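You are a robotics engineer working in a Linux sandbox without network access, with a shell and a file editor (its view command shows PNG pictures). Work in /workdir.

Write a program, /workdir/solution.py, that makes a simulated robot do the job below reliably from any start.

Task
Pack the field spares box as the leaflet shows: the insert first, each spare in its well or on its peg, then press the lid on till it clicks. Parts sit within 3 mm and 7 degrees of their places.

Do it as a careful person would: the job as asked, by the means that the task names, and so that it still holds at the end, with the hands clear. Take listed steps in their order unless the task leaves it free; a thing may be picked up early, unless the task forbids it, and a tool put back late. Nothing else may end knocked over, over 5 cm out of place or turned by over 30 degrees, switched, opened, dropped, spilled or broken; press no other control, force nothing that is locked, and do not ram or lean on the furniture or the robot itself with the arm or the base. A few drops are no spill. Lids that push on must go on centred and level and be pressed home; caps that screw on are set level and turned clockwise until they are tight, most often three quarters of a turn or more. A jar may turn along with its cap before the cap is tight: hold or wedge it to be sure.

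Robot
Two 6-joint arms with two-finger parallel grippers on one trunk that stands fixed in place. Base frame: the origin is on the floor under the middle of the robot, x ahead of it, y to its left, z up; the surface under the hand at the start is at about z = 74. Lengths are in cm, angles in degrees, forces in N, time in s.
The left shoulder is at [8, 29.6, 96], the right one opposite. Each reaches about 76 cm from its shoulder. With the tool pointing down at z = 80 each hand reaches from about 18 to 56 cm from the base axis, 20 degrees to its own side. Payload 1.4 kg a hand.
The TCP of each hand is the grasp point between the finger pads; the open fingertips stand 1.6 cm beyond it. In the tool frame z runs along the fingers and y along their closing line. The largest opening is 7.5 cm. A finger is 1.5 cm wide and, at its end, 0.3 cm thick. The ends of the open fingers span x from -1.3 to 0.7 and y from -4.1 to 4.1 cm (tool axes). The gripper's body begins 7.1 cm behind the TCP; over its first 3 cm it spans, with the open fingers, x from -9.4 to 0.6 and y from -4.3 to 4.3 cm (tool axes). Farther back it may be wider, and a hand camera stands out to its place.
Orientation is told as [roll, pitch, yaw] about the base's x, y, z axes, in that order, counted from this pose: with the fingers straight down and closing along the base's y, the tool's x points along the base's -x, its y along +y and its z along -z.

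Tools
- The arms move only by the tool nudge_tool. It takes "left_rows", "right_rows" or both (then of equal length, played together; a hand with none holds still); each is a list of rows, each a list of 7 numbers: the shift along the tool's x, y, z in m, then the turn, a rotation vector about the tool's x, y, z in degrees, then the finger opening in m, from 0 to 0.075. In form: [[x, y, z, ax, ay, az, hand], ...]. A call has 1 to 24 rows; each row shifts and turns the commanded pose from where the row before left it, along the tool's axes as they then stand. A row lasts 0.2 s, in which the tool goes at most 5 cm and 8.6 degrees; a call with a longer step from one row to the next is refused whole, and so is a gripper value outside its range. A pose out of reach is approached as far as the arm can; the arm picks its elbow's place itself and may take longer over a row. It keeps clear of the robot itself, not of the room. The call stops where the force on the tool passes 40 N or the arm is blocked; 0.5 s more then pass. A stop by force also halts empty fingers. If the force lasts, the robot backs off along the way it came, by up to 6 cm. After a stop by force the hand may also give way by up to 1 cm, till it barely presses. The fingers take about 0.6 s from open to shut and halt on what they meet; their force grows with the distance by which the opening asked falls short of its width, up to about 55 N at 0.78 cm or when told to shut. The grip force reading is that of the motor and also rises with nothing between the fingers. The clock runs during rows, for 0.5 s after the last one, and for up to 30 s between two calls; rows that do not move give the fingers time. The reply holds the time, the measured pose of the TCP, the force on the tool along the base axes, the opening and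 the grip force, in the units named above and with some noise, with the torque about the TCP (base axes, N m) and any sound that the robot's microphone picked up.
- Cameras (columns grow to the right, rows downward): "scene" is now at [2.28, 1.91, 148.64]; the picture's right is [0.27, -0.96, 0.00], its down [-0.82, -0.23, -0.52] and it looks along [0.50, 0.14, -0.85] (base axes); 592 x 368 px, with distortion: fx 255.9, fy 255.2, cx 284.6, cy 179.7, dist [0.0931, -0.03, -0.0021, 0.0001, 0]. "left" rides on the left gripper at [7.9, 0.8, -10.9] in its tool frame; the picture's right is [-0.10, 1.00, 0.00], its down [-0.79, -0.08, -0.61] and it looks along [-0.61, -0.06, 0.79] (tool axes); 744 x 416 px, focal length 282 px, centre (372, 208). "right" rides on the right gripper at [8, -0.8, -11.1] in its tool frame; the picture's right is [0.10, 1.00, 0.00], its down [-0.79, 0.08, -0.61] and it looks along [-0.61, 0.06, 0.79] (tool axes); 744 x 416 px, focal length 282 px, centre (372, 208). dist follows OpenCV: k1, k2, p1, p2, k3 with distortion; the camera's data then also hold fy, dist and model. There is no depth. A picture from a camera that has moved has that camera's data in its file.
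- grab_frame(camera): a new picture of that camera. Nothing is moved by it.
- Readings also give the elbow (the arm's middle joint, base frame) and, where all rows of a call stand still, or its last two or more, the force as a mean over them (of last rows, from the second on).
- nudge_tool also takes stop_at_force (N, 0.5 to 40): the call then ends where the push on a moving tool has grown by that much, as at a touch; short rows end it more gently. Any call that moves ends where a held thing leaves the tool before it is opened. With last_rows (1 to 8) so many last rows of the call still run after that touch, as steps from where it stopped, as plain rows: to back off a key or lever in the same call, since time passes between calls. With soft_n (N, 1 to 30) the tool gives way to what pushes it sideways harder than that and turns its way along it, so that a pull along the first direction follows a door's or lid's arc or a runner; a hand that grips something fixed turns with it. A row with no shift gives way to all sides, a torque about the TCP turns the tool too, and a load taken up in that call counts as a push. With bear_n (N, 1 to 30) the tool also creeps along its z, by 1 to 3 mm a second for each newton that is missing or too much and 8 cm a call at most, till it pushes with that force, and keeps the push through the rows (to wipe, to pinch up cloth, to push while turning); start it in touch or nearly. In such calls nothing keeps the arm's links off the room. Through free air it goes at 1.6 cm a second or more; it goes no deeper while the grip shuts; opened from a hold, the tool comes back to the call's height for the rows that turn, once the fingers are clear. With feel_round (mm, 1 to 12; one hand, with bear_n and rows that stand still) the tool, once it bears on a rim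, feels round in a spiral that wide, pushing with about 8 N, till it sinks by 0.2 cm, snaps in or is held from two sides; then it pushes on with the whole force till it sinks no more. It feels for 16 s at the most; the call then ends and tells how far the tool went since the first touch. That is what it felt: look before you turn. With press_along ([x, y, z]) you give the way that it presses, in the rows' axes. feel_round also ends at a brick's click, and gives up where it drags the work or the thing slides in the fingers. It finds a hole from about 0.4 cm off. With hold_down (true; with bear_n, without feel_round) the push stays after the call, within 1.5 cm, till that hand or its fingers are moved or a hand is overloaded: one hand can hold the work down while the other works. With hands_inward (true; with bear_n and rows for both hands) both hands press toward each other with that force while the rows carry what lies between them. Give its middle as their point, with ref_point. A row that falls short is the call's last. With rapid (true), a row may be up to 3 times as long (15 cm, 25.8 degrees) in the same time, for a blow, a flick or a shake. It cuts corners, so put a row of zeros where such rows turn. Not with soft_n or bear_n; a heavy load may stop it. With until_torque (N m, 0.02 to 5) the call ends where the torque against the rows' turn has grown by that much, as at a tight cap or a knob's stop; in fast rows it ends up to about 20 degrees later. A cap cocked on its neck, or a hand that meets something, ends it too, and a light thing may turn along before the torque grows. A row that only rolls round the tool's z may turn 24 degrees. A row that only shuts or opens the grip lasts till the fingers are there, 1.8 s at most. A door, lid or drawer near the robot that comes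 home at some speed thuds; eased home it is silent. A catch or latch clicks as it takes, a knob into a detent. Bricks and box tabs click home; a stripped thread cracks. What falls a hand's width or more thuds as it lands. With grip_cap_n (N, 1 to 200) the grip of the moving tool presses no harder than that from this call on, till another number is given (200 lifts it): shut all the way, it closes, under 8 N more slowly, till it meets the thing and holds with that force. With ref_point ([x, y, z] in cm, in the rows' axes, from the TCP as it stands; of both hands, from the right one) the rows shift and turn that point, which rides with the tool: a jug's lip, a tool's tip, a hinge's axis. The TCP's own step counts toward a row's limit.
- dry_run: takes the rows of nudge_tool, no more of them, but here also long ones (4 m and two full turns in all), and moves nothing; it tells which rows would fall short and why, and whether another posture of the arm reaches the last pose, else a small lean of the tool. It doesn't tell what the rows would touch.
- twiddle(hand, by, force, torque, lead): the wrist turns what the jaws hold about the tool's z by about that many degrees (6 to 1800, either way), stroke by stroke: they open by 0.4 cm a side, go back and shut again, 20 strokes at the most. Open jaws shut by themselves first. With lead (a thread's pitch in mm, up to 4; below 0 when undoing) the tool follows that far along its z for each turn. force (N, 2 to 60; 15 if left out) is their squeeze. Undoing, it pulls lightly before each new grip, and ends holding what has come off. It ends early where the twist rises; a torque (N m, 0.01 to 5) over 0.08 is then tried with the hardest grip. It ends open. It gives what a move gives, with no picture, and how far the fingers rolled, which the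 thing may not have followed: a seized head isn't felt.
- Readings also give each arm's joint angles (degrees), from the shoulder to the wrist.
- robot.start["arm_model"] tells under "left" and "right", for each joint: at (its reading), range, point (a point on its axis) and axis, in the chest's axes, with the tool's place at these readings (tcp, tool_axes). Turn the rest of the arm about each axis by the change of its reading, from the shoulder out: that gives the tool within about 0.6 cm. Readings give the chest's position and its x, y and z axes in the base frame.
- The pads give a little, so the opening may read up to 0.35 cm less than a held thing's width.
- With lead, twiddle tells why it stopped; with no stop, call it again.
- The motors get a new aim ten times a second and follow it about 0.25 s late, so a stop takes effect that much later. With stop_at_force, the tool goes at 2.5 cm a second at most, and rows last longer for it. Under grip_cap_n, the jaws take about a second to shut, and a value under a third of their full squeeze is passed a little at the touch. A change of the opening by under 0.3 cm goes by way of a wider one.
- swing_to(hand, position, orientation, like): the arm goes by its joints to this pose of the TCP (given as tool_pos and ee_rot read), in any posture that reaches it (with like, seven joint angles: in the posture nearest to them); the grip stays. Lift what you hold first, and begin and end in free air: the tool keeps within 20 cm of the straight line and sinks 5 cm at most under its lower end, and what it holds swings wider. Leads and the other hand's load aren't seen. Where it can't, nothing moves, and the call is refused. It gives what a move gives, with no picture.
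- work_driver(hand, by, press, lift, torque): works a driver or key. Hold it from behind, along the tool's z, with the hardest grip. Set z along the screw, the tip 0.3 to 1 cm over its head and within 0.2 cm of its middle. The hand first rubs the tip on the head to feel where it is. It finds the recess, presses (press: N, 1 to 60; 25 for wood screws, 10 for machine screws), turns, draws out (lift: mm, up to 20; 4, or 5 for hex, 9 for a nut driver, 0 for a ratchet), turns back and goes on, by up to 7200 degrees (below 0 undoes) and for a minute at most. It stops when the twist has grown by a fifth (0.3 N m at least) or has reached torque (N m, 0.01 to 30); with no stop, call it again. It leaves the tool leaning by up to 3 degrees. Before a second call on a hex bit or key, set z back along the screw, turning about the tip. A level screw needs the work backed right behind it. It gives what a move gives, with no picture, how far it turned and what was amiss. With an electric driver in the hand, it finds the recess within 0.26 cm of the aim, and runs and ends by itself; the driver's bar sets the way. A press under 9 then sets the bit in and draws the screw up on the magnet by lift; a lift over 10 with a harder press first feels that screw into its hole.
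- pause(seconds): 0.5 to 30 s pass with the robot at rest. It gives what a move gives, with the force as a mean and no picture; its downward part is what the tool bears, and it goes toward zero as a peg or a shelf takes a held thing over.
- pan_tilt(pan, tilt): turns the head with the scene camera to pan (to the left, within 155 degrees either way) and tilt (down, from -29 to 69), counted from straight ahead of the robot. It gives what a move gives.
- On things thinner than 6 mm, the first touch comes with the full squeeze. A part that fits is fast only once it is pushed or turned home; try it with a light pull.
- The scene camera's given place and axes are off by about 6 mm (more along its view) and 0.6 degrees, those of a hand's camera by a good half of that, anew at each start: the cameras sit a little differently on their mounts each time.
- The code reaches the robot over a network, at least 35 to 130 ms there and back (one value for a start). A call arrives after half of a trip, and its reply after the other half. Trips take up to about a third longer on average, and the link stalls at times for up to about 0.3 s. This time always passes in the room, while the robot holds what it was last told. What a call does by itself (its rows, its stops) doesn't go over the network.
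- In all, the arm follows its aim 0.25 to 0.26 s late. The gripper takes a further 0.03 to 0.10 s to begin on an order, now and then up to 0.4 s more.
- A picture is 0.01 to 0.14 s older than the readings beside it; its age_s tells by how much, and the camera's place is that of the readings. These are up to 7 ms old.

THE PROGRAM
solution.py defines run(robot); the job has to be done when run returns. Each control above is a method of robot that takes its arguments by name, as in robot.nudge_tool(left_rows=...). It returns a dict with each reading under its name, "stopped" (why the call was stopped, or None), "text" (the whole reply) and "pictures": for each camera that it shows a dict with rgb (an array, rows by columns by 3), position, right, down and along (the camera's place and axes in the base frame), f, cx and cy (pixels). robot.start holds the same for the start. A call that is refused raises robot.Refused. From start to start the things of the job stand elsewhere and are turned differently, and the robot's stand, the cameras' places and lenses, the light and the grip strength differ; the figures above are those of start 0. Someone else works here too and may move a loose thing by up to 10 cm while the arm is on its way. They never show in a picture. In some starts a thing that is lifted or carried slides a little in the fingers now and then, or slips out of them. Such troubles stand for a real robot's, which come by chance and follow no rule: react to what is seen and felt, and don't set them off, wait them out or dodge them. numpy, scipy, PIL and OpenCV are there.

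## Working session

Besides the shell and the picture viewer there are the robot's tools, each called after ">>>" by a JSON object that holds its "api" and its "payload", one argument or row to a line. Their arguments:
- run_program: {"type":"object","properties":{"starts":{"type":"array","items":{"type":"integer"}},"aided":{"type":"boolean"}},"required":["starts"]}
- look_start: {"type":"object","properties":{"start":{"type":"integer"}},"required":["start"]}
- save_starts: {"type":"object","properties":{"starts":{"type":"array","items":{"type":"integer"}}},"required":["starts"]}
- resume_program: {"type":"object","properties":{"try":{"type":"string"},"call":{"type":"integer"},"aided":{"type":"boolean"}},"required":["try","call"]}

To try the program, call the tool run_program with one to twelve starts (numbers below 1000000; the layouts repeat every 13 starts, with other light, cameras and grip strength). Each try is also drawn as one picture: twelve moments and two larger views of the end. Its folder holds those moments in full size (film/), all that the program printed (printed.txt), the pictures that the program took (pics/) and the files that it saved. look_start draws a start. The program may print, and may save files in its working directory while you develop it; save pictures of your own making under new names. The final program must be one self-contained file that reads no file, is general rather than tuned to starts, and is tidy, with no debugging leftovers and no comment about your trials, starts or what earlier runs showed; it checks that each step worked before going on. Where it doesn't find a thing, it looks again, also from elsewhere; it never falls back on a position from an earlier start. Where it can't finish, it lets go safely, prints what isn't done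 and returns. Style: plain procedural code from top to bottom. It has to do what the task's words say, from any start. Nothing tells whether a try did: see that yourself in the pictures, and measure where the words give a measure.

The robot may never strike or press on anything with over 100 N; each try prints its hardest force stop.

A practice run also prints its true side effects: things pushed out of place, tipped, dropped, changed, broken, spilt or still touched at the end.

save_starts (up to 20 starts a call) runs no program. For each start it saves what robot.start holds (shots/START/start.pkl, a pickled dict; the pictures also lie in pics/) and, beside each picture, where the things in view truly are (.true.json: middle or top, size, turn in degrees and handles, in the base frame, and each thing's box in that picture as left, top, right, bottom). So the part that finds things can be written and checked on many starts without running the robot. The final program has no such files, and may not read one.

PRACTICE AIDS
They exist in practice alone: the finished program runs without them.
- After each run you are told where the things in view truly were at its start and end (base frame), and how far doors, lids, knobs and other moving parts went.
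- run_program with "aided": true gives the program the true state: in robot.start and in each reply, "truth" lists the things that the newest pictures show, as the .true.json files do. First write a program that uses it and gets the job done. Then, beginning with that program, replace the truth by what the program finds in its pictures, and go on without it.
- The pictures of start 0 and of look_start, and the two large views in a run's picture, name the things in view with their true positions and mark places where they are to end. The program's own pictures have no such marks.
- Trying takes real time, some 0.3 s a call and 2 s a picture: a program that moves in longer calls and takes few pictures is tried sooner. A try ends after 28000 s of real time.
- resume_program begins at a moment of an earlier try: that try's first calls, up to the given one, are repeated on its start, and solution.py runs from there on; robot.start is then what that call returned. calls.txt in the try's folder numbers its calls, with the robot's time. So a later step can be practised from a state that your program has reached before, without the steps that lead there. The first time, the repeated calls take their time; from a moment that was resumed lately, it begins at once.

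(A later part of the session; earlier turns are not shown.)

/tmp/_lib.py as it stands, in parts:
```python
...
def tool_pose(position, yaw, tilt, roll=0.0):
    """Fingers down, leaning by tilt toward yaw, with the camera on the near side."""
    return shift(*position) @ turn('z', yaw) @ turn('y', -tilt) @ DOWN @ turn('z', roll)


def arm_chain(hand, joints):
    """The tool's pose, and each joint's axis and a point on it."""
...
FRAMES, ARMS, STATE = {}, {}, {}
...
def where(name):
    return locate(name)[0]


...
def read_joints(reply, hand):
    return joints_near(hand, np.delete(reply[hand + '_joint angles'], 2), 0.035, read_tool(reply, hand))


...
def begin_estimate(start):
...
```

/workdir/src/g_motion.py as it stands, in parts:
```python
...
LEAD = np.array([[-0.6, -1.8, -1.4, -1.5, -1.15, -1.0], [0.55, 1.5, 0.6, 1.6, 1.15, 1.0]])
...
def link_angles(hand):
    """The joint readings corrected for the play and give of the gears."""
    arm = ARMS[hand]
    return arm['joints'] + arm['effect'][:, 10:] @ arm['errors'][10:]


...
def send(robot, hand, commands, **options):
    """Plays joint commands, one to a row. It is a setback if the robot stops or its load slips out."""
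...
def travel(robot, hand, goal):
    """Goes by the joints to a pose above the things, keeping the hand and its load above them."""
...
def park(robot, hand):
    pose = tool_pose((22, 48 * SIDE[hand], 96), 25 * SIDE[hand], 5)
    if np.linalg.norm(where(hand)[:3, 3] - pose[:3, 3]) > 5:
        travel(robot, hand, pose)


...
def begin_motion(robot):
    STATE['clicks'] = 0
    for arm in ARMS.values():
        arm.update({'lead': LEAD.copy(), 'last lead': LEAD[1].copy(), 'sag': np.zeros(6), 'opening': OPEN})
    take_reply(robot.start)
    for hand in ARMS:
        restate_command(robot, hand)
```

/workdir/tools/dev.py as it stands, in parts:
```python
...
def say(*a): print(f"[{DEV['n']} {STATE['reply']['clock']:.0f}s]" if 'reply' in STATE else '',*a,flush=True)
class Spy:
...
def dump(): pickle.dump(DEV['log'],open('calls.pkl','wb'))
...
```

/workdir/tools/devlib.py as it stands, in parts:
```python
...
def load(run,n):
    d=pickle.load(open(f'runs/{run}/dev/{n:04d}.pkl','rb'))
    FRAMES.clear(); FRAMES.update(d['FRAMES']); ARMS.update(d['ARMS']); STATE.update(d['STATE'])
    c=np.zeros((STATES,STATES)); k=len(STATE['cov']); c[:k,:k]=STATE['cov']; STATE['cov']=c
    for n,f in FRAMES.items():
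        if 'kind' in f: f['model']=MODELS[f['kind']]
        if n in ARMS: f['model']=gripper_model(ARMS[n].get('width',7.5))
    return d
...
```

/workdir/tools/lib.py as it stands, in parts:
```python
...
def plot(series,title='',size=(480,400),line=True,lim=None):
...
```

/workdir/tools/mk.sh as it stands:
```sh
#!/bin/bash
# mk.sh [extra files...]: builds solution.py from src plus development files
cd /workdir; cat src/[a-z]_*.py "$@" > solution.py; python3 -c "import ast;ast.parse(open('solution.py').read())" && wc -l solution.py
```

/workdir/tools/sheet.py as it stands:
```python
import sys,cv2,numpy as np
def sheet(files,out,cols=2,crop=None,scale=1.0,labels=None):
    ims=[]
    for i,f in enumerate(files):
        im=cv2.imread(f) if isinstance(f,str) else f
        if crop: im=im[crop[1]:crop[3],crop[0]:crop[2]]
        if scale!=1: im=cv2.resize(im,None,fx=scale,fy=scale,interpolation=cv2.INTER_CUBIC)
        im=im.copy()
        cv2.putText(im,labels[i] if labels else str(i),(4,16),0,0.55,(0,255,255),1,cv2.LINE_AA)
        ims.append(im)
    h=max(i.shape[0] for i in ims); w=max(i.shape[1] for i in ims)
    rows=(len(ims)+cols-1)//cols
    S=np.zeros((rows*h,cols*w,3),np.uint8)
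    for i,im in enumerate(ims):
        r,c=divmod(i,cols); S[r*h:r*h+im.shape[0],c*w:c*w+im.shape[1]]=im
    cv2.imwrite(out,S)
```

>>> {"api": "run_program", "payload": {
  "starts": [4,12],
  "aided": true
}}

```text
start 4: the program ran to its end; ended at 86 s after 45 calls; force stops 0; side effects: none; picture: runs/013_start4/film.png
truly, at the start (base frame, cm): field spares box middle [41.2, 28.8, 76.9], turned -161.0 degrees; moulded insert middle [50.7, 55.2, 76.4], turned -91.0 degrees; starter cord reel middle [66.1, 30.6, 75.5], turned 57.0 degrees; fuel filter middle [46.3, 14.8, 75.8], turned -87.0 degrees; fuel filter middle [69.6, -10.5, 75.8], turned 174.0 degrees; mixing oil shot middle [39.0, 11.2, 76.0], turned -148.0 degrees; gear grease pot middle [60.3, 18.4, 75.6], turned 160.0 degrees; fuel primer middle [71.0, 2.1, 75.5], turned 83.0 degrees; rim sprocket middle [54.0, -12.8, 74.6], turned -5.0 degrees; long cover nut middle [33.9, 4.0, 74.8], turned 94.0 degrees; long cover nut middle [40.0, 2.0, 74.8], turned 40.0 degrees; spares box lid middle [64.6, 55.0, 75.7], turned -91.0 degrees
truly, at the end (base frame, cm): field spares box middle [41.2, 28.8, 76.9], turned -161.0 degrees; moulded insert middle [50.7, 55.2, 76.4], turned -91.0 degrees; starter cord reel middle [66.1, 30.6, 75.5], turned 57.0 degrees; fuel filter middle [46.3, 14.8, 75.8], turned -87.0 degrees; fuel filter middle [69.6, -10.5, 75.8], turned 174.0 degrees; mixing oil shot middle [39.0, 11.2, 76.0], turned -148.0 degrees; gear grease pot middle [60.3, 18.4, 75.6], turned 160.0 degrees; fuel primer middle [71.0, 2.1, 75.5], turned 83.0 degrees; rim sprocket middle [54.0, -12.8, 74.6], turned -5.0 degrees; long cover nut middle [33.9, 4.0, 74.8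], turned 94.0 degrees; long cover nut middle [40.0, 2.0, 74.8], turned 40.0 degrees; spares box lid middle [64.6, 55.0, 75.7], turned -91.0 degrees; picking tray middle [54.5, 2.5, 74.6], turned -90.0 degrees; field spares leaflet middle [83.0, 28.0, 87.3], turned -90.0 degrees; lid tray middle [57.7, 55.1, 74.6], turned -91.0 degrees
    0.03  0.04 -0.01] [-0.02  0.69 -0.15] [0.87 1.61 0.66 1.24 1.31 1.07]
[16 30s] 11 [ 0.04 -0.03  0.35 -0.    0.03  0.09] [-1.91  0.26 -1.21] [0.84 1.61 0.38 1.24 1.31 1.07]
[17 32s] 12 [-0.03  0.04 -0.05  0.04 -0.04  0.01] [ 0.09  0.07 -0.05] [0.86 1.61 0.38 1.24 1.31 1.07]
[18 34s] 13 [ 0.13  0.01 -0.35 -0.01  0.08 -0.01] [ 1.83 -1.06  1.31] [0.76 1.61 0.67 1.24 1.31 1.07]
[19 36s] dip [ 0.09  0.94  0.13 -0.02  0.01 -0.02]
[20 38s] 0 [-0.14  0.37 -0.21  0.33  0.14 -0.04]
[21 39s] dip [ 0.1   0.82  0.21 -0.03  0.04  0.2 ]
[22 41s] 1 [ 0.1  -0.07  0.26  0.34  0.15  0.26]
[23 43s] dip [ 0.02  0.86  0.07 -0.03  0.01 -0.01]
[24 45s] 2 [-0.03 -0.17  0.33  0.29  0.19  0.24]
[25 47s] AT [13.49 40.21 80.98 23.11 92.04  3.77] [[-0.6  -1.8  -1.63 -1.76 -1.23 -1.42]
 [ 0.73  1.62  0.6   1.6   1.34  1.42]]
[26 49s] 0 [ 0.02 -0.12 -0.27 -0.83 -0.32 -1.18] [ 4.47 -1.32  4.11] [0.8  1.61 0.78 1.24 1.31 1.1 ]
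[27 51s] 1 [-0.05  0.32 -0.11 -0.36 -0.2   0.12] [ 1.35 -0.51 -1.57] [0.84 1.61 0.88 1.53 1.47 1.01]
[28 53s] 2 [-0.07  0.09  0.18 -0.39  0.43  0.04] [ 0.82  1.67 -1.18] [0.89 1.53 0.73 1.84 1.47 0.98]
[29 55s] 3 [ 0.13  0.04 -0.1  -0.11  0.06 -0.27] [ 0.64 -1.01  0.39] [0.79 1.53 0.81 1.84 1.42 1.2 ]
[30 58s] 4 [-0.01  0.02 -0.27  0.3   0.18  0.18] [0.32 0.45 0.92] [0.8  1.52 1.03 1.84 1.42 1.05]
[31 59s] 5 [ 0.   -0.01 -0.09  0.32 -0.08  0.31] [-0.81 -0.31  0.05] [0.8  1.52 1.1  1.84 1.48 1.05]
[32 61s] 6 [-0.07  0.    0.39  0.    0.18  0.01] [-1.69  1.57 -2.31] [0.85 1.52 0.8  1.84 1.48 1.05]
[33 63s] 7 [ 0.06  0.05 -0.09  0.07  0.14  0.09] [ 0.09 -0.26  0.03] [0.8  1.52 0.87 1.84 1.48 1.05]
[34 65s] 8 [ 0.03  0.16  0.24  0.16 -0.01 -0.  ] [-2.13  0.17 -3.08] [0.77 1.52 0.68 1.84 1.48 1.05]
[35 67s] 9 [-0.06  0.06 -0.14  0.05  0.04  0.03] [0.57 0.51 0.21] [0.82 1.52 0.79 1.84 1.48 1.05]
[36 69s] 10 [ 0.02  0.04 -0.62  0.01 -0.04 -0.02] [ 2.94 -0.96  3.21] [0.81 1.52 1.29 1.84 1.48 1.05]
[37 71s] 11 [-0.03  0.06  0.41  0.01  0.08  0.03] [-2.13  1.04 -2.96] [0.83 1.52 0.96 1.84 1.48 1.05]
[38 72s] 12 [-0.06  0.03  0.21  0.01  0.04  0.08] [-0.97  0.89 -1.48] [0.88 1.52 0.79 1.84 1.48 1.05]
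[39 74s] 13 [-0.12  0.02 -0.58  0.02 -0.02 -0.02] [3.09 0.35 3.22] [0.98 1.52 1.26 1.84 1.48 1.05]
[40 76s] dip [ 0.08  0.97  0.48 -0.04  0.1   0.03]
[41 78s] 0 [ 0.12  0.2   0.11  0.21  0.13 -0.2 ]
[42 80s] dip [0.05 1.06 0.05 0.19 0.11 0.42]
[43 82s] 1 [-0.18  0.17 -0.09  0.05  0.18  0.24]
[44 84s] dip [0.19 0.93 0.39 0.04 0.07 0.03]
[45 86s] 2 [0.04 0.52 0.49 0.2  0.26 0.28]

start 12: the program ran to its end; ended at 82 s after 45 calls; force stops 0; side effects: none; picture: runs/013_start12/film.png
truly, at the start (base frame, cm): field spares box middle [54.4, 26.1, 76.9], turned -89.0 degrees; moulded insert middle [50.4, 51.1, 76.4], turned -90.0 degrees; starter cord reel middle [67.2, 12.9, 75.5], turned 113.0 degrees; fuel filter middle [42.6, 27.5, 75.8], turned -111.0 degrees; fuel filter middle [42.5, 33.9, 75.8], turned -152.0 degrees; mixing oil shot middle [51.0, -1.6, 76.4], turned 178.0 degrees; gear grease pot middle [58.6, 5.7, 76.0], turned -126.0 degrees; fuel primer middle [45.2, 4.6, 75.9], turned 176.0 degrees; rim sprocket middle [70.8, -4.1, 74.6], turned 147.0 degrees; long cover nut middle [41.8, 1.0, 74.8], turned -82.0 degrees; long cover nut middle [36.7, 16.5, 74.8], turned 177.0 degrees; spares box lid middle [64.3, 51.1, 75.7], turned -90.0 degrees; picking tray middle [54.5, -2.5, 74.6], turned -90.0 degrees
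truly, at the end (base frame, cm): field spares box middle [54.4, 26.1, 76.9], turned -89.0 degrees; moulded insert middle [50.4, 51.1, 76.4], turned -90.0 degrees; starter cord reel middle [67.2, 12.9, 75.5], turned 113.0 degrees; fuel filter middle [42.6, 27.5, 75.8], turned -111.0 degrees; fuel filter middle [42.5, 33.9, 75.8], turned -152.0 degrees; mixing oil shot middle [51.0, -1.6, 76.4], turned 178.0 degrees; gear grease pot middle [58.6, 5.7, 76.0], turned -126.0 degrees; fuel primer middle [45.2, 4.6, 75.9], turned 176.0 degrees; rim sprocket middle [70.8, -4.1, 74.6], turned 147.0 degrees; long cover nut middle [41.8, 1.0, 74.8], turned -82.0 degrees; long cover nut middle [36.7, 16.5, 74.8], turned 177.0 degrees; spares box lid middle [64.3, 51.1, 75.7], turned -90.0 degrees; picking tray middle [54.5, -2.5, 74.6], turned -90.0 degrees; field spares leaflet middle [83.0, 23.0, 87.3], turned -90.0 degrees; lid tray middle [57.4, 51.1, 74.6], turned -90.0 degrees
07  0.02  0.01] [0.27 1.9  0.05] [0.75 1.24 0.81 1.38 1.15 0.62]
[16 29s] 11 [ 0.08  0.06  0.11  0.03 -0.02 -0.04] [-1.   -0.35 -0.78] [0.68 1.24 0.72 1.38 1.15 0.62]
[17 31s] 12 [-0.12  0.    0.23 -0.01  0.01  0.01] [-1.03  1.11 -0.89] [0.78 1.24 0.54 1.38 1.15 0.62]
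[18 32s] 13 [ 0.07 -0.04  0.02  0.02 -0.02  0.01] [-0.25 -0.45  0.17] [0.73 1.24 0.52 1.38 1.15 0.62]
[19 34s] dip [ 0.12  0.93 -0.07  0.11  0.02 -0.  ]
[20 36s] 0 [-0.26  0.02 -0.63  0.07 -0.11 -0.56]
[21 38s] dip [ 0.18  0.51  0.66 -0.03  0.03  0.31]
[22 39s] 1 [ 0.24  0.12 -0.01  0.35 -0.07 -0.14]
[23 41s] dip [ 0.01  0.63  0.03  0.01 -0.    0.03]
[24 43s] 2 [-0.09 -0.37  0.09  0.36  0.05 -0.06]
[25 45s] AT [13.47 40.51 80.44 23.63 92.27  3.67] [[-0.67 -1.8  -1.17 -2.13 -1.39 -1.42]
 [ 0.41  1.37  0.6   1.6   1.24  1.18]]
[26 47s] 0 [ 0.19 -0.32  0.37 -0.95 -0.35 -1.18] [ 1.72 -2.41  2.36] [0.66 1.69 0.73 1.32 1.24 1.07]
[27 49s] 1 [-0.04  0.42 -0.05  0.05 -0.17  0.01] [-0.64  0.01 -3.53] [0.69 1.35 0.78 1.28 1.38 1.06]
[28 51s] 2 [0.08 0.28 0.1  0.36 0.52 0.18] [-2.15  1.1  -3.68] [0.62 1.12 0.7  1.28 1.38 0.91]
[29 53s] 3 [ 0.06  0.08 -0.45  0.33  0.17  0.17] [ 0.84 -0.4   1.36] [0.57 1.06 1.05 1.28 1.24 0.78]
[30 55s] 4 [-0.08  0.26 -0.59  0.69  0.03 -0.03] [ 0.16  0.8  -0.01] [0.63 0.85 1.53 1.28 1.24 0.8 ]
[31 57s] 5 [-0.2   0.22 -0.29 -0.01  0.23  0.02] [ 1.7   2.15 -0.23] [0.79 0.67 1.76 1.29 1.24 0.8 ]
[32 59s] 6 [ 0.02 -0.04  0.17  0.42 -0.04 -0.02] [-2.4   0.3  -1.32] [0.77 0.67 1.63 1.29 1.24 0.8 ]
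[33 60s] 7 [ 0.11 -0.    0.41  0.02  0.08  0.13] [-2.33 -0.38 -2.4 ] [0.68 0.67 1.3  1.29 1.24 0.8 ]
[34 62s] 8 [-0.04  0.01  1.19  0.09  0.01  0.03] [-6.38  1.9  -7.14] [0.72 0.67 0.5  1.29 1.24 0.8 ]
[35 64s] 9 [-0.12  0.08  0.24 -0.03 -0.08 -0.02] [-1.06  1.18 -2.11] [0.81 0.67 0.31 1.29 1.24 0.8 ]
[36 66s] 10 [ 0.32  0.02 -0.39  0.04  0.12  0.04] [ 1.16 -2.97  2.06] [0.56 0.67 0.62 1.29 1.24 0.8 ]
[37 68s] 11 [-0.13 -0.    0.15 -0.04 -0.03 -0.02] [-0.35  1.24 -0.78] [0.66 0.67 0.5  1.29 1.24 0.8 ]
[38 69s] 12 [0.12 0.   0.08 0.03 0.08 0.22] [-0.76 -0.87 -0.56] [0.57 0.67 0.43 1.29 1.24 0.8 ]
[39 71s] 13 [ 0.06 -0.02 -0.43 -0.03  0.02  0.02] [ 2.23 -1.03  2.78] [0.57 0.67 0.78 1.29 1.24 0.8 ]
[40 73s] dip [ 0.01  0.25 -0.01  0.1   0.01 -0.03]
[41 75s] 0 [-0.11 -0.57 -0.24 -0.53  0.17  0.07]
[42 76s] dip [0.04 0.67 0.   0.55 0.05 0.  ]
[43 78s] 1 [ 0.14 -0.01 -0.21  0.63  0.21  0.29]
[44 80s] dip [ 0.01  0.39  0.79  0.03 -0.02 -0.01]
[45 82s] 2 [ 0.15 -0.28  0.41 -0.28  0.32  0.31]
```

```bash
cd /workdir; cat > ex10.py <<'E'
def job(robot):
    begin_estimate(robot.start); begin_motion(robot); rg=np.random.default_rng(1); hand='left'; arm=ARMS[hand]
    park(robot,'right'); OUT=[]
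    travel(robot,hand,tool_pose((50,20,88),0,22)); base=link_angles(hand); mid=base+arm['lead'].mean(0); L=arm['lead'].copy()
    for mask in (np.array([1,0,1,0,0,0]),np.array([0,1,0,0,0,1]),np.array([0,0,0,1,1,0])):
        for R in (.3,.6,1.,1.6):
            for d in (1,-1):
                w=int(d>0); res=[]
                for k in range(7 if mask[0] else 5):
                    goal=base+rg.normal(size=6)*.2
                    back=np.where(mask,goal-d*R+L[1-w],mid); end=np.where(mask,goal+L[w],mid); rest=np.where(mask,goal+L.mean(0),mid)
                    send(robot,hand,[back,back,back,end,end,end,end,rest]); res.append((arm['joints']-goal)[mask>0])
                res=np.array(res); say(mask,R,d,'mean',res.mean(0),'sd',res.std(0),res.T.round(2).tolist())
def run(robot):
    try: job(Spy(robot))
    finally: dump()
E
tools/mk.sh tools/dev.py ex10.py
```

```text
1419 solution.py
```

>>> {"api": "run_program", "payload": {
  "starts": [4,12],
  "aided": true
}}

```text
start 4: the program ran to its end; ended at 316 s after 140 calls; force stops 0; side effects: none; picture: runs/014_start4/film.png
truly, at the start (base frame, cm): field spares box middle [41.2, 28.8, 76.9], turned -161.0 degrees; moulded insert middle [50.7, 55.2, 76.4], turned -91.0 degrees; starter cord reel middle [66.1, 30.6, 75.5], turned 57.0 degrees; fuel filter middle [46.3, 14.8, 75.8], turned -87.0 degrees; fuel filter middle [69.6, -10.5, 75.8], turned 174.0 degrees; mixing oil shot middle [39.0, 11.2, 76.0], turned -148.0 degrees; gear grease pot middle [60.3, 18.4, 75.6], turned 160.0 degrees; fuel primer middle [71.0, 2.1, 75.5], turned 83.0 degrees; rim sprocket middle [54.0, -12.8, 74.6], turned -5.0 degrees; long cover nut middle [33.9, 4.0, 74.8], turned 94.0 degrees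; long cover nut middle [40.0, 2.0, 74.8], turned 40.0 degrees; spares box lid middle [64.6, 55.0, 75.7], turned -91.0 degrees
truly, at the end (base frame, cm): field spares box middle [41.2, 28.8, 76.9], turned -161.0 degrees; moulded insert middle [50.7, 55.2, 76.4], turned -91.0 degrees; starter cord reel middle [66.1, 30.6, 75.5], turned 57.0 degrees; fuel filter middle [46.3, 14.8, 75.8], turned -87.0 degrees; fuel filter middle [69.6, -10.5, 75.8], turned 174.0 degrees; mixing oil shot middle [39.0, 11.2, 76.0], turned -148.0 degrees; gear grease pot middle [60.3, 18.4, 75.6], turned 160.0 degrees; fuel primer middle [71.0, 2.1, 75.5], turned 83.0 degrees; rim sprocket middle [54.0, -12.8, 74.6], turned -5.0 degrees; long cover nut middle [33.9, 4.0, 74.8], turned 94.0 degrees; long cover nut middle [40.0, 2.0, 74.8], turned 40.0 degrees; spares box lid middle [64.6, 55.0, 75.7], turned -91.0 degrees; picking tray middle [54.5, 2.5, 74.6], turned -90.0 degrees; field spares leaflet middle [83.0, 28.0, 87.3], turned -90.0 degrees; lid tray middle [57.7, 55.1, 74.6], turned -91.0 degrees
.94, 0.8, 0.51]]
[53 119s] [1 0 1 0 0 0] 1.6 1 mean [0.01 0.18] sd [0.07 0.09] [[-0.06, 0.13, 0.06, -0.08, 0.0, 0.04, -0.01], [0.05, 0.3, 0.17, 0.3, 0.21, 0.08, 0.11]]
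[60 135s] [1 0 1 0 0 0] 1.6 -1 mean [-0.15  0.53] sd [0.04 0.22] [[-0.18, -0.17, -0.18, -0.2, -0.13, -0.06, -0.13], [0.19, 0.67, 0.37, 0.74, 0.29, 0.7, 0.72]]
[65 146s] [0 1 0 0 0 1] 0.3 1 mean [-0.47 -0.06] sd [0.12 0.1 ] [[-0.63, -0.33, -0.61, -0.38, -0.4], [-0.03, 0.07, -0.23, -0.09, -0.03]]
[70 157s] [0 1 0 0 0 1] 0.3 -1 mean [-0.09 -0.23] sd [0.1  0.07] [[0.0, -0.21, -0.07, 0.02, -0.21], [-0.14, -0.28, -0.17, -0.33, -0.22]]
[75 169s] [0 1 0 0 0 1] 0.6 1 mean [-0.58 -0.12] sd [0.11 0.13] [[-0.42, -0.61, -0.53, -0.77, -0.56], [-0.18, 0.13, -0.23, -0.19, -0.12]]
[80 180s] [0 1 0 0 0 1] 0.6 -1 mean [-0.2  -0.22] sd [0.12 0.02] [[-0.19, -0.27, -0.1, -0.4, -0.06], [-0.19, -0.19, -0.25, -0.24, -0.21]]
[85 191s] [0 1 0 0 0 1] 1.0 1 mean [-0.6  -0.19] sd [0.06 0.09] [[-0.59, -0.5, -0.59, -0.68, -0.63], [-0.1, -0.11, -0.16, -0.33, -0.27]]
[90 203s] [0 1 0 0 0 1] 1.0 -1 mean [-0.03 -0.3 ] sd [0.07 0.04] [[0.01, -0.07, 0.04, 0.03, -0.15], [-0.31, -0.33, -0.26, -0.35, -0.24]]
[95 214s] [0 1 0 0 0 1] 1.6 1 mean [-0.67 -0.08] sd [0.16 0.06] [[-0.36, -0.67, -0.78, -0.79, -0.73], [-0.04, -0.07, 0.0, -0.17, -0.12]]
[100 225s] [0 1 0 0 0 1] 1.6 -1 mean [-0.25 -0.29] sd [0.19 0.07] [[-0.55, -0.02, -0.25, -0.1, -0.35], [-0.38, -0.35, -0.28, -0.23, -0.21]]
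[105 237s] [0 0 0 1 1 0] 0.3 1 mean [-0.53  0.2 ] sd [0.28 0.1 ] [[-0.1, -0.3, -0.75, -0.85, -0.64], [0.22, 0.15, 0.05, 0.3, 0.3]]
[110 248s] [0 0 0 1 1 0] 0.3 -1 mean [-1.3   0.17] sd [0.15 0.12] [[-1.44, -1.42, -1.07, -1.41, -1.17], [0.25, 0.09, 0.22, 0.3, -0.02]]
[115 259s] [0 0 0 1 1 0] 0.6 1 mean [-0.54  0.13] sd [0.22 0.07] [[-0.79, -0.76, -0.53, -0.18, -0.45], [0.07, 0.13, 0.04, 0.25, 0.15]]
[120 271s] [0 0 0 1 1 0] 0.6 -1 mean [-1.12  0.19] sd [0.17 0.05] [[-0.97, -0.87, -1.26, -1.14, -1.34], [0.11, 0.16, 0.27, 0.2, 0.22]]
[125 282s] [0 0 0 1 1 0] 1.0 1 mean [-0.45  0.16] sd [0.09 0.13] [[-0.5, -0.29, -0.49, -0.4, -0.56], [0.37, 0.18, 0.15, -0.03, 0.12]]
[130 293s] [0 0 0 1 1 0] 1.0 -1 mean [-1.2   0.34] sd [0.21 0.05] [[-1.41, -1.45, -1.12, -1.1, -0.9], [0.42, 0.39, 0.29, 0.32, 0.3]]
[135 304s] [0 0 0 1 1 0] 1.6 1 mean [-0.66  0.13] sd [0.12 0.08] [[-0.62, -0.52, -0.55, -0.79, -0.8], [0.28, 0.11, 0.03, 0.11, 0.1]]
[140 316s] [0 0 0 1 1 0] 1.6 -1 mean [-1.07  0.26] sd [0.1  0.08] [[-1.07, -1.2, -1.06, -1.11, -0.89], [0.28, 0.38, 0.29, 0.23, 0.14]]

start 12: the program ran to its end; ended at 305 s after 140 calls; force stops 0; side effects: none; picture: runs/014_start12/film.png
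truly, at the start (base frame, cm): field spares box middle [54.4, 26.1, 76.9], turned -89.0 degrees; moulded insert middle [50.4, 51.1, 76.4], turned -90.0 degrees; starter cord reel middle [67.2, 12.9, 75.5], turned 113.0 degrees; fuel filter middle [42.6, 27.5, 75.8], turned -111.0 degrees; fuel filter middle [42.5, 33.9, 75.8], turned -152.0 degrees; mixing oil shot middle [51.0, -1.6, 76.4], turned 178.0 degrees; gear grease pot middle [58.6, 5.7, 76.0], turned -126.0 degrees; fuel primer middle [45.2, 4.6, 75.9], turned 176.0 degrees; rim sprocket middle [70.8, -4.1, 74.6], turned 147.0 degrees; long cover nut middle [41.8, 1.0, 74.8], turned -82.0 degrees; long cover nut middle [36.7, 16.5, 74.8], turned 177.0 degrees; spares box lid middle [64.3, 51.1, 75.7], turned -90.0 degrees; picking tray middle [54.5, -2.5, 74.6], turned -90.0 degrees
truly, at the end (base frame, cm): field spares box middle [54.4, 26.1, 76.9], turned -89.0 degrees; moulded insert middle [50.4, 51.1, 76.4], turned -90.0 degrees; starter cord reel middle [67.2, 12.9, 75.5], turned 113.0 degrees; fuel filter middle [42.6, 27.5, 75.8], turned -111.0 degrees; fuel filter middle [42.5, 33.9, 75.8], turned -152.0 degrees; mixing oil shot middle [51.0, -1.6, 76.4], turned 178.0 degrees; gear grease pot middle [58.6, 5.7, 76.0], turned -126.0 degrees; fuel primer middle [45.2, 4.6, 75.9], turned 176.0 degrees; rim sprocket middle [70.8, -4.1, 74.6], turned 147.0 degrees; long cover nut middle [41.8, 1.0, 74.8], turned -82.0 degrees; long cover nut middle [36.7, 16.5, 74.8], turned 177.0 degrees; spares box lid middle [64.3, 51.1, 75.7], turned -90.0 degrees; picking tray middle [54.5, -2.5, 74.6], turned -90.0 degrees; field spares leaflet middle [83.0, 23.0, 87.3], turned -90.0 degrees; lid tray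 middle [57.4, 51.1, 74.6], turned -90.0 degrees
01, 0.01], [-0.22, -0.08, 0.16, -0.63, 0.52, -0.21, -0.79]]
[53 114s] [1 0 1 0 0 0] 1.6 1 mean [ 0.32 -0.33] sd [0.23 0.49] [[0.27, 0.07, 0.05, 0.15, 0.63, 0.6, 0.47], [-0.68, -0.72, -0.95, -0.17, 0.17, -0.47, 0.51]]
[60 130s] [1 0 1 0 0 0] 1.6 -1 mean [-0.04  0.04] sd [0.22 0.45] [[-0.26, 0.02, -0.27, 0.15, 0.05, 0.31, -0.31], [0.54, 0.36, 0.58, 0.0, -0.51, -0.64, -0.07]]
[65 141s] [0 1 0 0 0 1] 0.3 1 mean [-0.35 -0.05] sd [0.15 0.12] [[-0.4, -0.1, -0.33, -0.33, -0.57], [-0.25, 0.1, 0.05, -0.05, -0.09]]
[70 152s] [0 1 0 0 0 1] 0.3 -1 mean [ 0.   -0.17] sd [0.17 0.19] [[0.19, 0.04, -0.25, -0.12, 0.16], [-0.49, -0.13, -0.12, 0.11, -0.21]]
[75 162s] [0 1 0 0 0 1] 0.6 1 mean [ 0.05 -0.13] sd [0.24 0.18] [[0.19, 0.39, -0.26, -0.16, 0.11], [-0.15, -0.44, -0.17, -0.0, 0.1]]
[80 173s] [0 1 0 0 0 1] 0.6 -1 mean [ 0.44 -0.21] sd [0.32 0.19] [[0.47, 0.69, 0.53, 0.68, -0.17], [-0.34, 0.13, -0.14, -0.39, -0.3]]
[85 184s] [0 1 0 0 0 1] 1.0 1 mean [-0.21 -0.13] sd [0.19 0.18] [[-0.46, -0.24, -0.3, -0.2, 0.14], [-0.26, -0.19, -0.03, -0.35, 0.16]]
[90 195s] [0 1 0 0 0 1] 1.0 -1 mean [ 0.16 -0.14] sd [0.28 0.19] [[-0.02, -0.15, 0.53, 0.46, -0.04], [-0.18, -0.29, 0.05, -0.4, 0.09]]
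[95 206s] [0 1 0 0 0 1] 1.6 1 mean [ 0.4 -0.1] sd [0.22 0.09] [[0.37, 0.21, 0.2, 0.82, 0.38], [-0.08, -0.11, 0.03, -0.25, -0.08]]
[100 217s] [0 1 0 0 0 1] 1.6 -1 mean [ 0.18 -0.33] sd [0.18 0.2 ] [[0.34, 0.1, 0.37, -0.13, 0.24], [-0.63, -0.41, -0.14, -0.07, -0.38]]
[105 228s] [0 0 0 1 1 0] 0.3 1 mean [0.16 0.2 ] sd [0.21 0.04] [[0.18, 0.27, 0.02, -0.12, 0.48], [0.23, 0.23, 0.23, 0.16, 0.13]]
[110 239s] [0 0 0 1 1 0] 0.3 -1 mean [-0.24  0.36] sd [0.29 0.08] [[-0.47, -0.41, -0.44, 0.31, -0.18], [0.22, 0.44, 0.43, 0.34, 0.37]]
[115 250s] [0 0 0 1 1 0] 0.6 1 mean [0.61 0.09] sd [0.21 0.12] [[0.36, 0.34, 0.81, 0.74, 0.8], [0.19, 0.27, -0.03, -0.04, 0.08]]
[120 261s] [0 0 0 1 1 0] 0.6 -1 mean [-0.36  0.22] sd [0.11 0.14] [[-0.43, -0.3, -0.26, -0.54, -0.25], [0.38, -0.02, 0.18, 0.32, 0.23]]
[125 272s] [0 0 0 1 1 0] 1.0 1 mean [0.3  0.19] sd [0.32 0.12] [[0.64, -0.05, 0.01, 0.19, 0.71], [0.1, 0.17, 0.26, 0.4, 0.04]]
[130 283s] [0 0 0 1 1 0] 1.0 -1 mean [0.   0.34] sd [0.44 0.06] [[0.2, 0.47, 0.36, -0.69, -0.32], [0.42, 0.25, 0.39, 0.35, 0.28]]
[135 294s] [0 0 0 1 1 0] 1.6 1 mean [0.06 0.13] sd [0.26 0.14] [[-0.27, 0.42, -0.04, -0.11, 0.31], [0.1, 0.06, 0.01, 0.04, 0.41]]
[140 305s] [0 0 0 1 1 0] 1.6 -1 mean [-0.46  0.27] sd [0.23 0.17] [[-0.14, -0.52, -0.68, -0.25, -0.72], [0.44, 0.29, 0.06, 0.1, 0.47]]
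```

```bash
cd /workdir; cat runs/014_start*/printed.txt
```

```text
[11 22s] [1 0 1 0 0 0] 0.3 1 mean [-0.05 -0.16] sd [0.08 0.29] [[-0.06, 0.1, -0.06, -0.05, 0.02, -0.1, -0.17], [-0.15, -0.22, -0.18, -0.46, 0.5, -0.18, -0.4]]
[18 38s] [1 0 1 0 0 0] 0.3 -1 mean [-0.1  -0.28] sd [0.13 0.43] [[-0.37, -0.15, 0.07, -0.08, -0.0, -0.01, -0.15], [-0.36, -0.15, -0.2, 0.43, -0.16, -0.4, -1.14]]
[25 53s] [1 0 1 0 0 0] 0.6 1 mean [-0.1  -0.28] sd [0.08 0.38] [[-0.13, -0.17, -0.12, -0.04, -0.13, -0.16, 0.07], [-0.82, -0.05, -0.39, -0.54, 0.3, -0.55, 0.12]]
[32 68s] [1 0 1 0 0 0] 0.6 -1 mean [-0.03 -0.65] sd [0.16 0.34] [[-0.04, -0.09, 0.25, 0.04, 0.04, -0.32, -0.05], [-0.47, -1.1, -0.92, -0.7, -0.94, -0.33, -0.08]]
[39 84s] [1 0 1 0 0 0] 1.0 1 mean [ 0.14 -0.59] sd [0.16 0.34] [[0.07, 0.16, -0.19, 0.11, 0.15, 0.31, 0.35], [-0.75, 0.23, -0.7, -0.66, -0.63, -0.91, -0.7]]
[46 99s] [1 0 1 0 0 0] 1.0 -1 mean [-0.06 -0.18] sd [0.13 0.41] [[-0.15, -0.32, -0.06, 0.07, 0.03, 0.01, 0.01], [-0.22, -0.08, 0.16, -0.63, 0.52, -0.21, -0.79]]
[53 114s] [1 0 1 0 0 0] 1.6 1 mean [ 0.32 -0.33] sd [0.23 0.49] [[0.27, 0.07, 0.05, 0.15, 0.63, 0.6, 0.47], [-0.68, -0.72, -0.95, -0.17, 0.17, -0.47, 0.51]]
[60 130s] [1 0 1 0 0 0] 1.6 -1 mean [-0.04  0.04] sd [0.22 0.45] [[-0.26, 0.02, -0.27, 0.15, 0.05, 0.31, -0.31], [0.54, 0.36, 0.58, 0.0, -0.51, -0.64, -0.07]]
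[65 141s] [0 1 0 0 0 1] 0.3 1 mean [-0.35 -0.05] sd [0.15 0.12] [[-0.4, -0.1, -0.33, -0.33, -0.57], [-0.25, 0.1, 0.05, -0.05, -0.09]]
[70 152s] [0 1 0 0 0 1] 0.3 -1 mean [ 0.   -0.17] sd [0.17 0.19] [[0.19, 0.04, -0.25, -0.12, 0.16], [-0.49, -0.13, -0.12, 0.11, -0.21]]
[75 162s] [0 1 0 0 0 1] 0.6 1 mean [ 0.05 -0.13] sd [0.24 0.18] [[0.19, 0.39, -0.26, -0.16, 0.11], [-0.15, -0.44, -0.17, -0.0, 0.1]]
[80 173s] [0 1 0 0 0 1] 0.6 -1 mean [ 0.44 -0.21] sd [0.32 0.19] [[0.47, 0.69, 0.53, 0.68, -0.17], [-0.34, 0.13, -0.14, -0.39, -0.3]]
[85 184s] [0 1 0 0 0 1] 1.0 1 mean [-0.21 -0.13] sd [0.19 0.18] [[-0.46, -0.24, -0.3, -0.2, 0.14], [-0.26, -0.19, -0.03, -0.35, 0.16]]
[90 195s] [0 1 0 0 0 1] 1.0 -1 mean [ 0.16 -0.14] sd [0.28 0.19] [[-0.02, -0.15, 0.53, 0.46, -0.04], [-0.18, -0.29, 0.05, -0.4, 0.09]]
[95 206s] [0 1 0 0 0 1] 1.6 1 mean [ 0.4 -0.1] sd [0.22 0.09] [[0.37, 0.21, 0.2, 0.82, 0.38], [-0.08, -0.11, 0.03, -0.25, -0.08]]
[100 217s] [0 1 0 0 0 1] 1.6 -1 mean [ 0.18 -0.33] sd [0.18 0.2 ] [[0.34, 0.1, 0.37, -0.13, 0.24], [-0.63, -0.41, -0.14, -0.07, -0.38]]
[105 228s] [0 0 0 1 1 0] 0.3 1 mean [0.16 0.2 ] sd [0.21 0.04] [[0.18, 0.27, 0.02, -0.12, 0.48], [0.23, 0.23, 0.23, 0.16, 0.13]]
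[110 239s] [0 0 0 1 1 0] 0.3 -1 mean [-0.24  0.36] sd [0.29 0.08] [[-0.47, -0.41, -0.44, 0.31, -0.18], [0.22, 0.44, 0.43, 0.34, 0.37]]
[115 250s] [0 0 0 1 1 0] 0.6 1 mean [0.61 0.09] sd [0.21 0.12] [[0.36, 0.34, 0.81, 0.74, 0.8], [0.19, 0.27, -0.03, -0.04, 0.08]]
[120 261s] [0 0 0 1 1 0] 0.6 -1 mean [-0.36  0.22] sd [0.11 0.14] [[-0.43, -0.3, -0.26, -0.54, -0.25], [0.38, -0.02, 0.18, 0.32, 0.23]]
[125 272s] [0 0 0 1 1 0] 1.0 1 mean [0.3  0.19] sd [0.32 0.12] [[0.64, -0.05, 0.01, 0.19, 0.71], [0.1, 0.17, 0.26, 0.4, 0.04]]
[130 283s] [0 0 0 1 1 0] 1.0 -1 mean [0.   0.34] sd [0.44 0.06] [[0.2, 0.47, 0.36, -0.69, -0.32], [0.42, 0.25, 0.39, 0.35, 0.28]]
[135 294s] [0 0 0 1 1 0] 1.6 1 mean [0.06 0.13] sd [0.26 0.14] [[-0.27, 0.42, -0.04, -0.11, 0.31], [0.1, 0.06, 0.01, 0.04, 0.41]]
[140 305s] [0 0 0 1 1 0] 1.6 -1 mean [-0.46  0.27] sd [0.23 0.17] [[-0.14, -0.52, -0.68, -0.25, -0.72], [0.44, 0.29, 0.06, 0.1, 0.47]]
[11 24s] [1 0 1 0 0 0] 0.3 1 mean [-0.02 -0.15] sd [0.06 0.17] [[-0.03, -0.01, 0.01, -0.05, -0.04, 0.08, -0.12], [-0.14, -0.13, 0.08, -0.4, -0.39, 0.03, -0.1]]
[18 40s] [1 0 1 0 0 0] 0.3 -1 mean [0.04 0.34] sd [0.04 0.19] [[0.07, 0.05, 0.09, -0.03, 0.06, 0.02, 0.04], [0.38, 0.27, 0.39, 0.63, 0.48, 0.22, -0.02]]
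[25 56s] [1 0 1 0 0 0] 0.6 1 mean [0.02 0.11] sd [0.06 0.25] [[-0.0, -0.08, 0.01, -0.05, 0.1, 0.07, 0.09], [-0.05, 0.03, -0.04, 0.28, 0.57, 0.21, -0.25]]
[32 71s] [1 0 1 0 0 0] 0.6 -1 mean [-0.07  0.21] sd [0.06 0.18] [[-0.06, -0.16, -0.1, -0.03, -0.13, 0.01, -0.03], [0.08, -0.03, 0.07, 0.4, 0.14, 0.45, 0.37]]
[39 87s] [1 0 1 0 0 0] 1.0 1 mean [0.01 0.18] sd [0.07 0.2 ] [[0.08, 0.02, 0.02, 0.03, 0.09, -0.01, -0.14], [0.44, -0.22, 0.11, 0.36, 0.17, 0.29, 0.14]]
[46 103s] [1 0 1 0 0 0] 1.0 -1 mean [-0.17  0.68] sd [0.06 0.21] [[-0.22, -0.25, -0.07, -0.15, -0.16, -0.13, -0.23], [0.8, 0.9, 0.47, 0.37, 0.94, 0.8, 0.51]]
[53 119s] [1 0 1 0 0 0] 1.6 1 mean [0.01 0.18] sd [0.07 0.09] [[-0.06, 0.13, 0.06, -0.08, 0.0, 0.04, -0.01], [0.05, 0.3, 0.17, 0.3, 0.21, 0.08, 0.11]]
[60 135s] [1 0 1 0 0 0] 1.6 -1 mean [-0.15  0.53] sd [0.04 0.22] [[-0.18, -0.17, -0.18, -0.2, -0.13, -0.06, -0.13], [0.19, 0.67, 0.37, 0.74, 0.29, 0.7, 0.72]]
[65 146s] [0 1 0 0 0 1] 0.3 1 mean [-0.47 -0.06] sd [0.12 0.1 ] [[-0.63, -0.33, -0.61, -0.38, -0.4], [-0.03, 0.07, -0.23, -0.09, -0.03]]
[70 157s] [0 1 0 0 0 1] 0.3 -1 mean [-0.09 -0.23] sd [0.1  0.07] [[0.0, -0.21, -0.07, 0.02, -0.21], [-0.14, -0.28, -0.17, -0.33, -0.22]]
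[75 169s] [0 1 0 0 0 1] 0.6 1 mean [-0.58 -0.12] sd [0.11 0.13] [[-0.42, -0.61, -0.53, -0.77, -0.56], [-0.18, 0.13, -0.23, -0.19, -0.12]]
[80 180s] [0 1 0 0 0 1] 0.6 -1 mean [-0.2  -0.22] sd [0.12 0.02] [[-0.19, -0.27, -0.1, -0.4, -0.06], [-0.19, -0.19, -0.25, -0.24, -0.21]]
[85 191s] [0 1 0 0 0 1] 1.0 1 mean [-0.6  -0.19] sd [0.06 0.09] [[-0.59, -0.5, -0.59, -0.68, -0.63], [-0.1, -0.11, -0.16, -0.33, -0.27]]
[90 203s] [0 1 0 0 0 1] 1.0 -1 mean [-0.03 -0.3 ] sd [0.07 0.04] [[0.01, -0.07, 0.04, 0.03, -0.15], [-0.31, -0.33, -0.26, -0.35, -0.24]]
[95 214s] [0 1 0 0 0 1] 1.6 1 mean [-0.67 -0.08] sd [0.16 0.06] [[-0.36, -0.67, -0.78, -0.79, -0.73], [-0.04, -0.07, 0.0, -0.17, -0.12]]
[100 225s] [0 1 0 0 0 1] 1.6 -1 mean [-0.25 -0.29] sd [0.19 0.07] [[-0.55, -0.02, -0.25, -0.1, -0.35], [-0.38, -0.35, -0.28, -0.23, -0.21]]
[105 237s] [0 0 0 1 1 0] 0.3 1 mean [-0.53  0.2 ] sd [0.28 0.1 ] [[-0.1, -0.3, -0.75, -0.85, -0.64], [0.22, 0.15, 0.05, 0.3, 0.3]]
[110 248s] [0 0 0 1 1 0] 0.3 -1 mean [-1.3   0.17] sd [0.15 0.12] [[-1.44, -1.42, -1.07, -1.41, -1.17], [0.25, 0.09, 0.22, 0.3, -0.02]]
[115 259s] [0 0 0 1 1 0] 0.6 1 mean [-0.54  0.13] sd [0.22 0.07] [[-0.79, -0.76, -0.53, -0.18, -0.45], [0.07, 0.13, 0.04, 0.25, 0.15]]
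[120 271s] [0 0 0 1 1 0] 0.6 -1 mean [-1.12  0.19] sd [0.17 0.05] [[-0.97, -0.87, -1.26, -1.14, -1.34], [0.11, 0.16, 0.27, 0.2, 0.22]]
[125 282s] [0 0 0 1 1 0] 1.0 1 mean [-0.45  0.16] sd [0.09 0.13] [[-0.5, -0.29, -0.49, -0.4, -0.56], [0.37, 0.18, 0.15, -0.03, 0.12]]
[130 293s] [0 0 0 1 1 0] 1.0 -1 mean [-1.2   0.34] sd [0.21 0.05] [[-1.41, -1.45, -1.12, -1.1, -0.9], [0.42, 0.39, 0.29, 0.32, 0.3]]
[135 304s] [0 0 0 1 1 0] 1.6 1 mean [-0.66  0.13] sd [0.12 0.08] [[-0.62, -0.52, -0.55, -0.79, -0.8], [0.28, 0.11, 0.03, 0.11, 0.1]]
[140 316s] [0 0 0 1 1 0] 1.6 -1 mean [-1.07  0.26] sd [0.1  0.08] [[-1.07, -1.2, -1.06, -1.11, -0.89], [0.28, 0.38, 0.29, 0.23, 0.14]]
```

```bash
cd /workdir; export OMP_NUM_THREADS=1 OPENBLAS_NUM_THREADS=1; cat > /tmp/v.py <<'E'
exec(open('/workdir/tools/lib.py').read())
ims=[]
for run in ('013_start4','013_start12','014_start4','014_start12'):
    L=pickle.load(open(f'runs/{run}/calls.pkl','rb')); X=[];Y=[]
    for n,k,kw,r,c in L[5:]:
        q=read_joints(r,'left'); T,ax,pt=arm_chain('left',q)
        F=np.array(r['left_wrist_force']); M=np.array(r['left_moment'])
        tau=(np.cross(ax,(T[:3,3]-pt)/100)@F+ax@M)
        X.append(c['left']-q); Y.append(tau)
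    X=np.array(X);Y=np.array(Y)
    ims.append(np.hstack([plot([(X[:,j],Y[:,j])],f'{run} J{j+1} tau vs lag',(330,260),False) for j in (0,1,2,3)]))
print(L[20][3]['text'])
cv2.imwrite('view/a.png',np.vstack(ims))
E
python3 /tmp/v.py
```

```text
clock: 44.4
left_tool_pos: [50.41, 19.83, 88.4]
left_ee_rot: [-0.5, -22.6, 0.4]
left_wrist_force: [1.6, -0.8, 0.0]
left_moment: [-0.05, -0.01, 0.03]
left_grip_width: 7.5
left_gripper_force: 0.1
left_joint angles: [13.4, 32.0, 0.0, 85.8, 40.1, 94.8, 12.8]
left_elbow: [21.59, 26.29, 118.41]
right_tool_pos: [21.94, -48.3, 96.37]
right_ee_rot: [-0.5, -6.4, -25.3]
right_wrist_force: [0.8, -1.0, 0.9]
right_moment: [0.03, 0.01, -0.03]
right_grip_width: 7.5
right_gripper_force: 0.1
right_joint angles: [-46.5, -3.1, 0.0, 110.6, 66.4, 88.2, -21.1]
right_elbow: [6.41, -30.4, 122.41]
left joints allow a turn about the tool's z of: [130.0, -100.0]
chest position: [-0.0, 0.01, 95.99]
chest axes: [[1.0, 0.0, 0.0], [0.0, 1.0, 0.0], [0.0, 0.0, 1.0]]
head pan, tilt: [20.0, 47.7]
```

View /workdir/view/a.png

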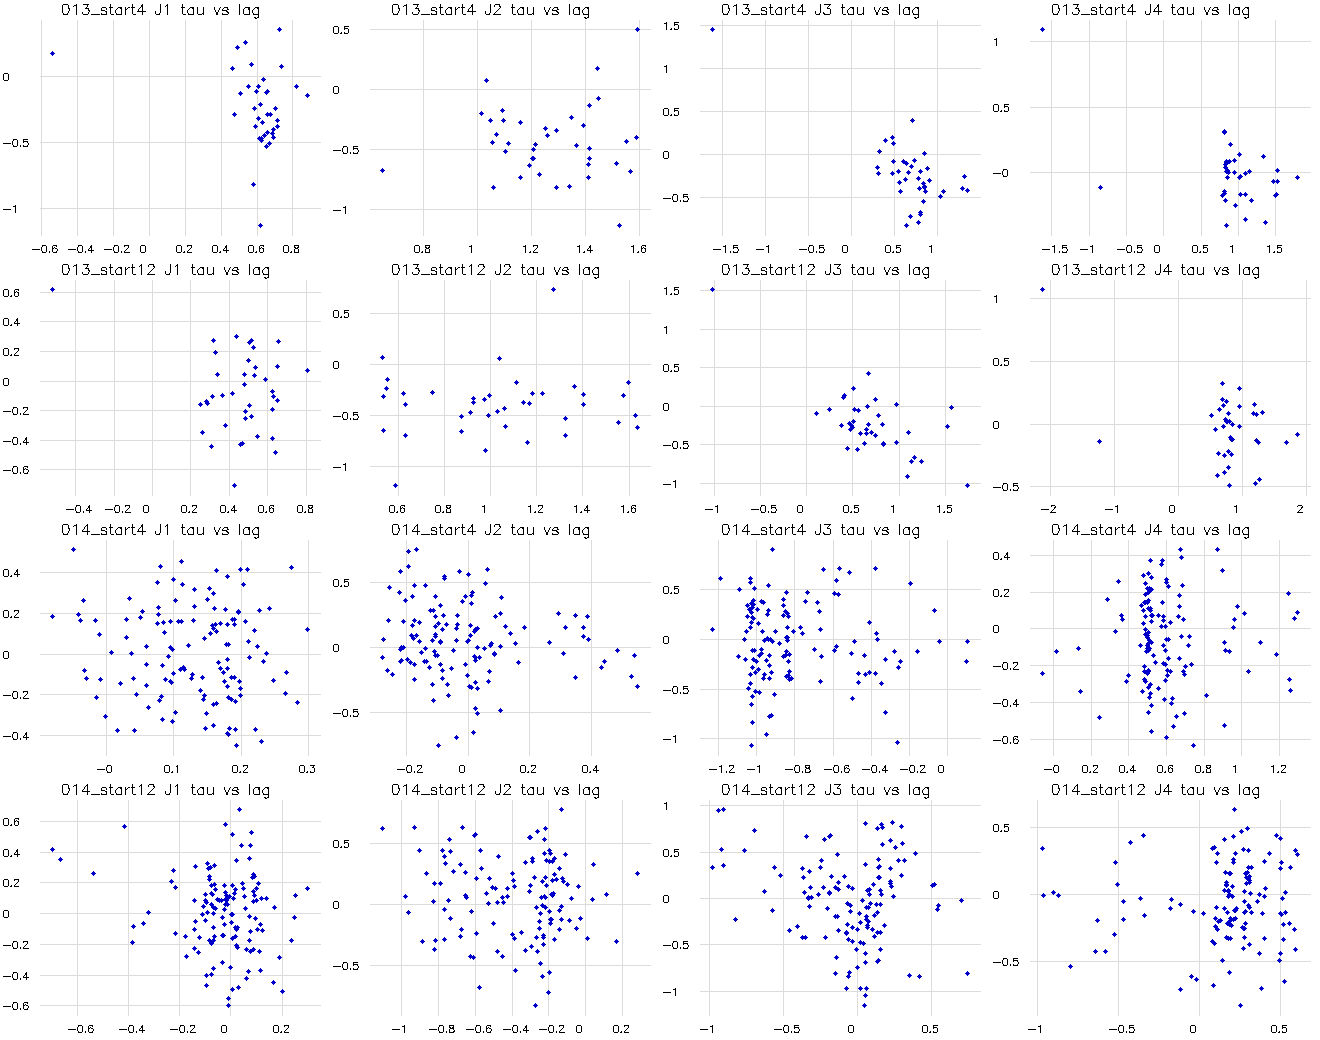

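```bash
cd /workdir; cat > ex10.py <<'E'
def job(robot):
    begin_estimate(robot.start); begin_motion(robot); rg=np.random.default_rng(1); hand='left'; arm=ARMS[hand]
    park(robot,'right'); OUT=[]
    travel(robot,hand,tool_pose((50,20,88),0,22)); L=LEAD.copy(); half=(L[1]-L[0])/2; mask=np.array([1,0,1,0,0,0])
    send(robot,hand,[arm['joints']+L.mean(0)]*2)
    for k in range(60):
        d=1 if k%2 else -1; a=rg.uniform(.9,2.4); q=arm['joints'].copy(); mid=q+L.mean(0)
        send(robot,hand,[mid+d*a*half*mask,mid]); OUT.append(('pulse',d*a,arm['joints']-q))
    for d in (1,-1):
        q=arm['joints'].copy(); mid=q+L.mean(0)
        for a in np.arange(.6,2.1,.05):
            send(robot,hand,[mid+d*a*half*mask]); OUT.append(('stair',d*a,arm['joints']-q))
    pickle.dump(OUT,open('out.pkl','wb'))
def run(robot):
    try: job(Spy(robot))
    finally: dump()
E
tools/mk.sh tools/dev.py ex10.py
```

```text
1419 solution.py
```

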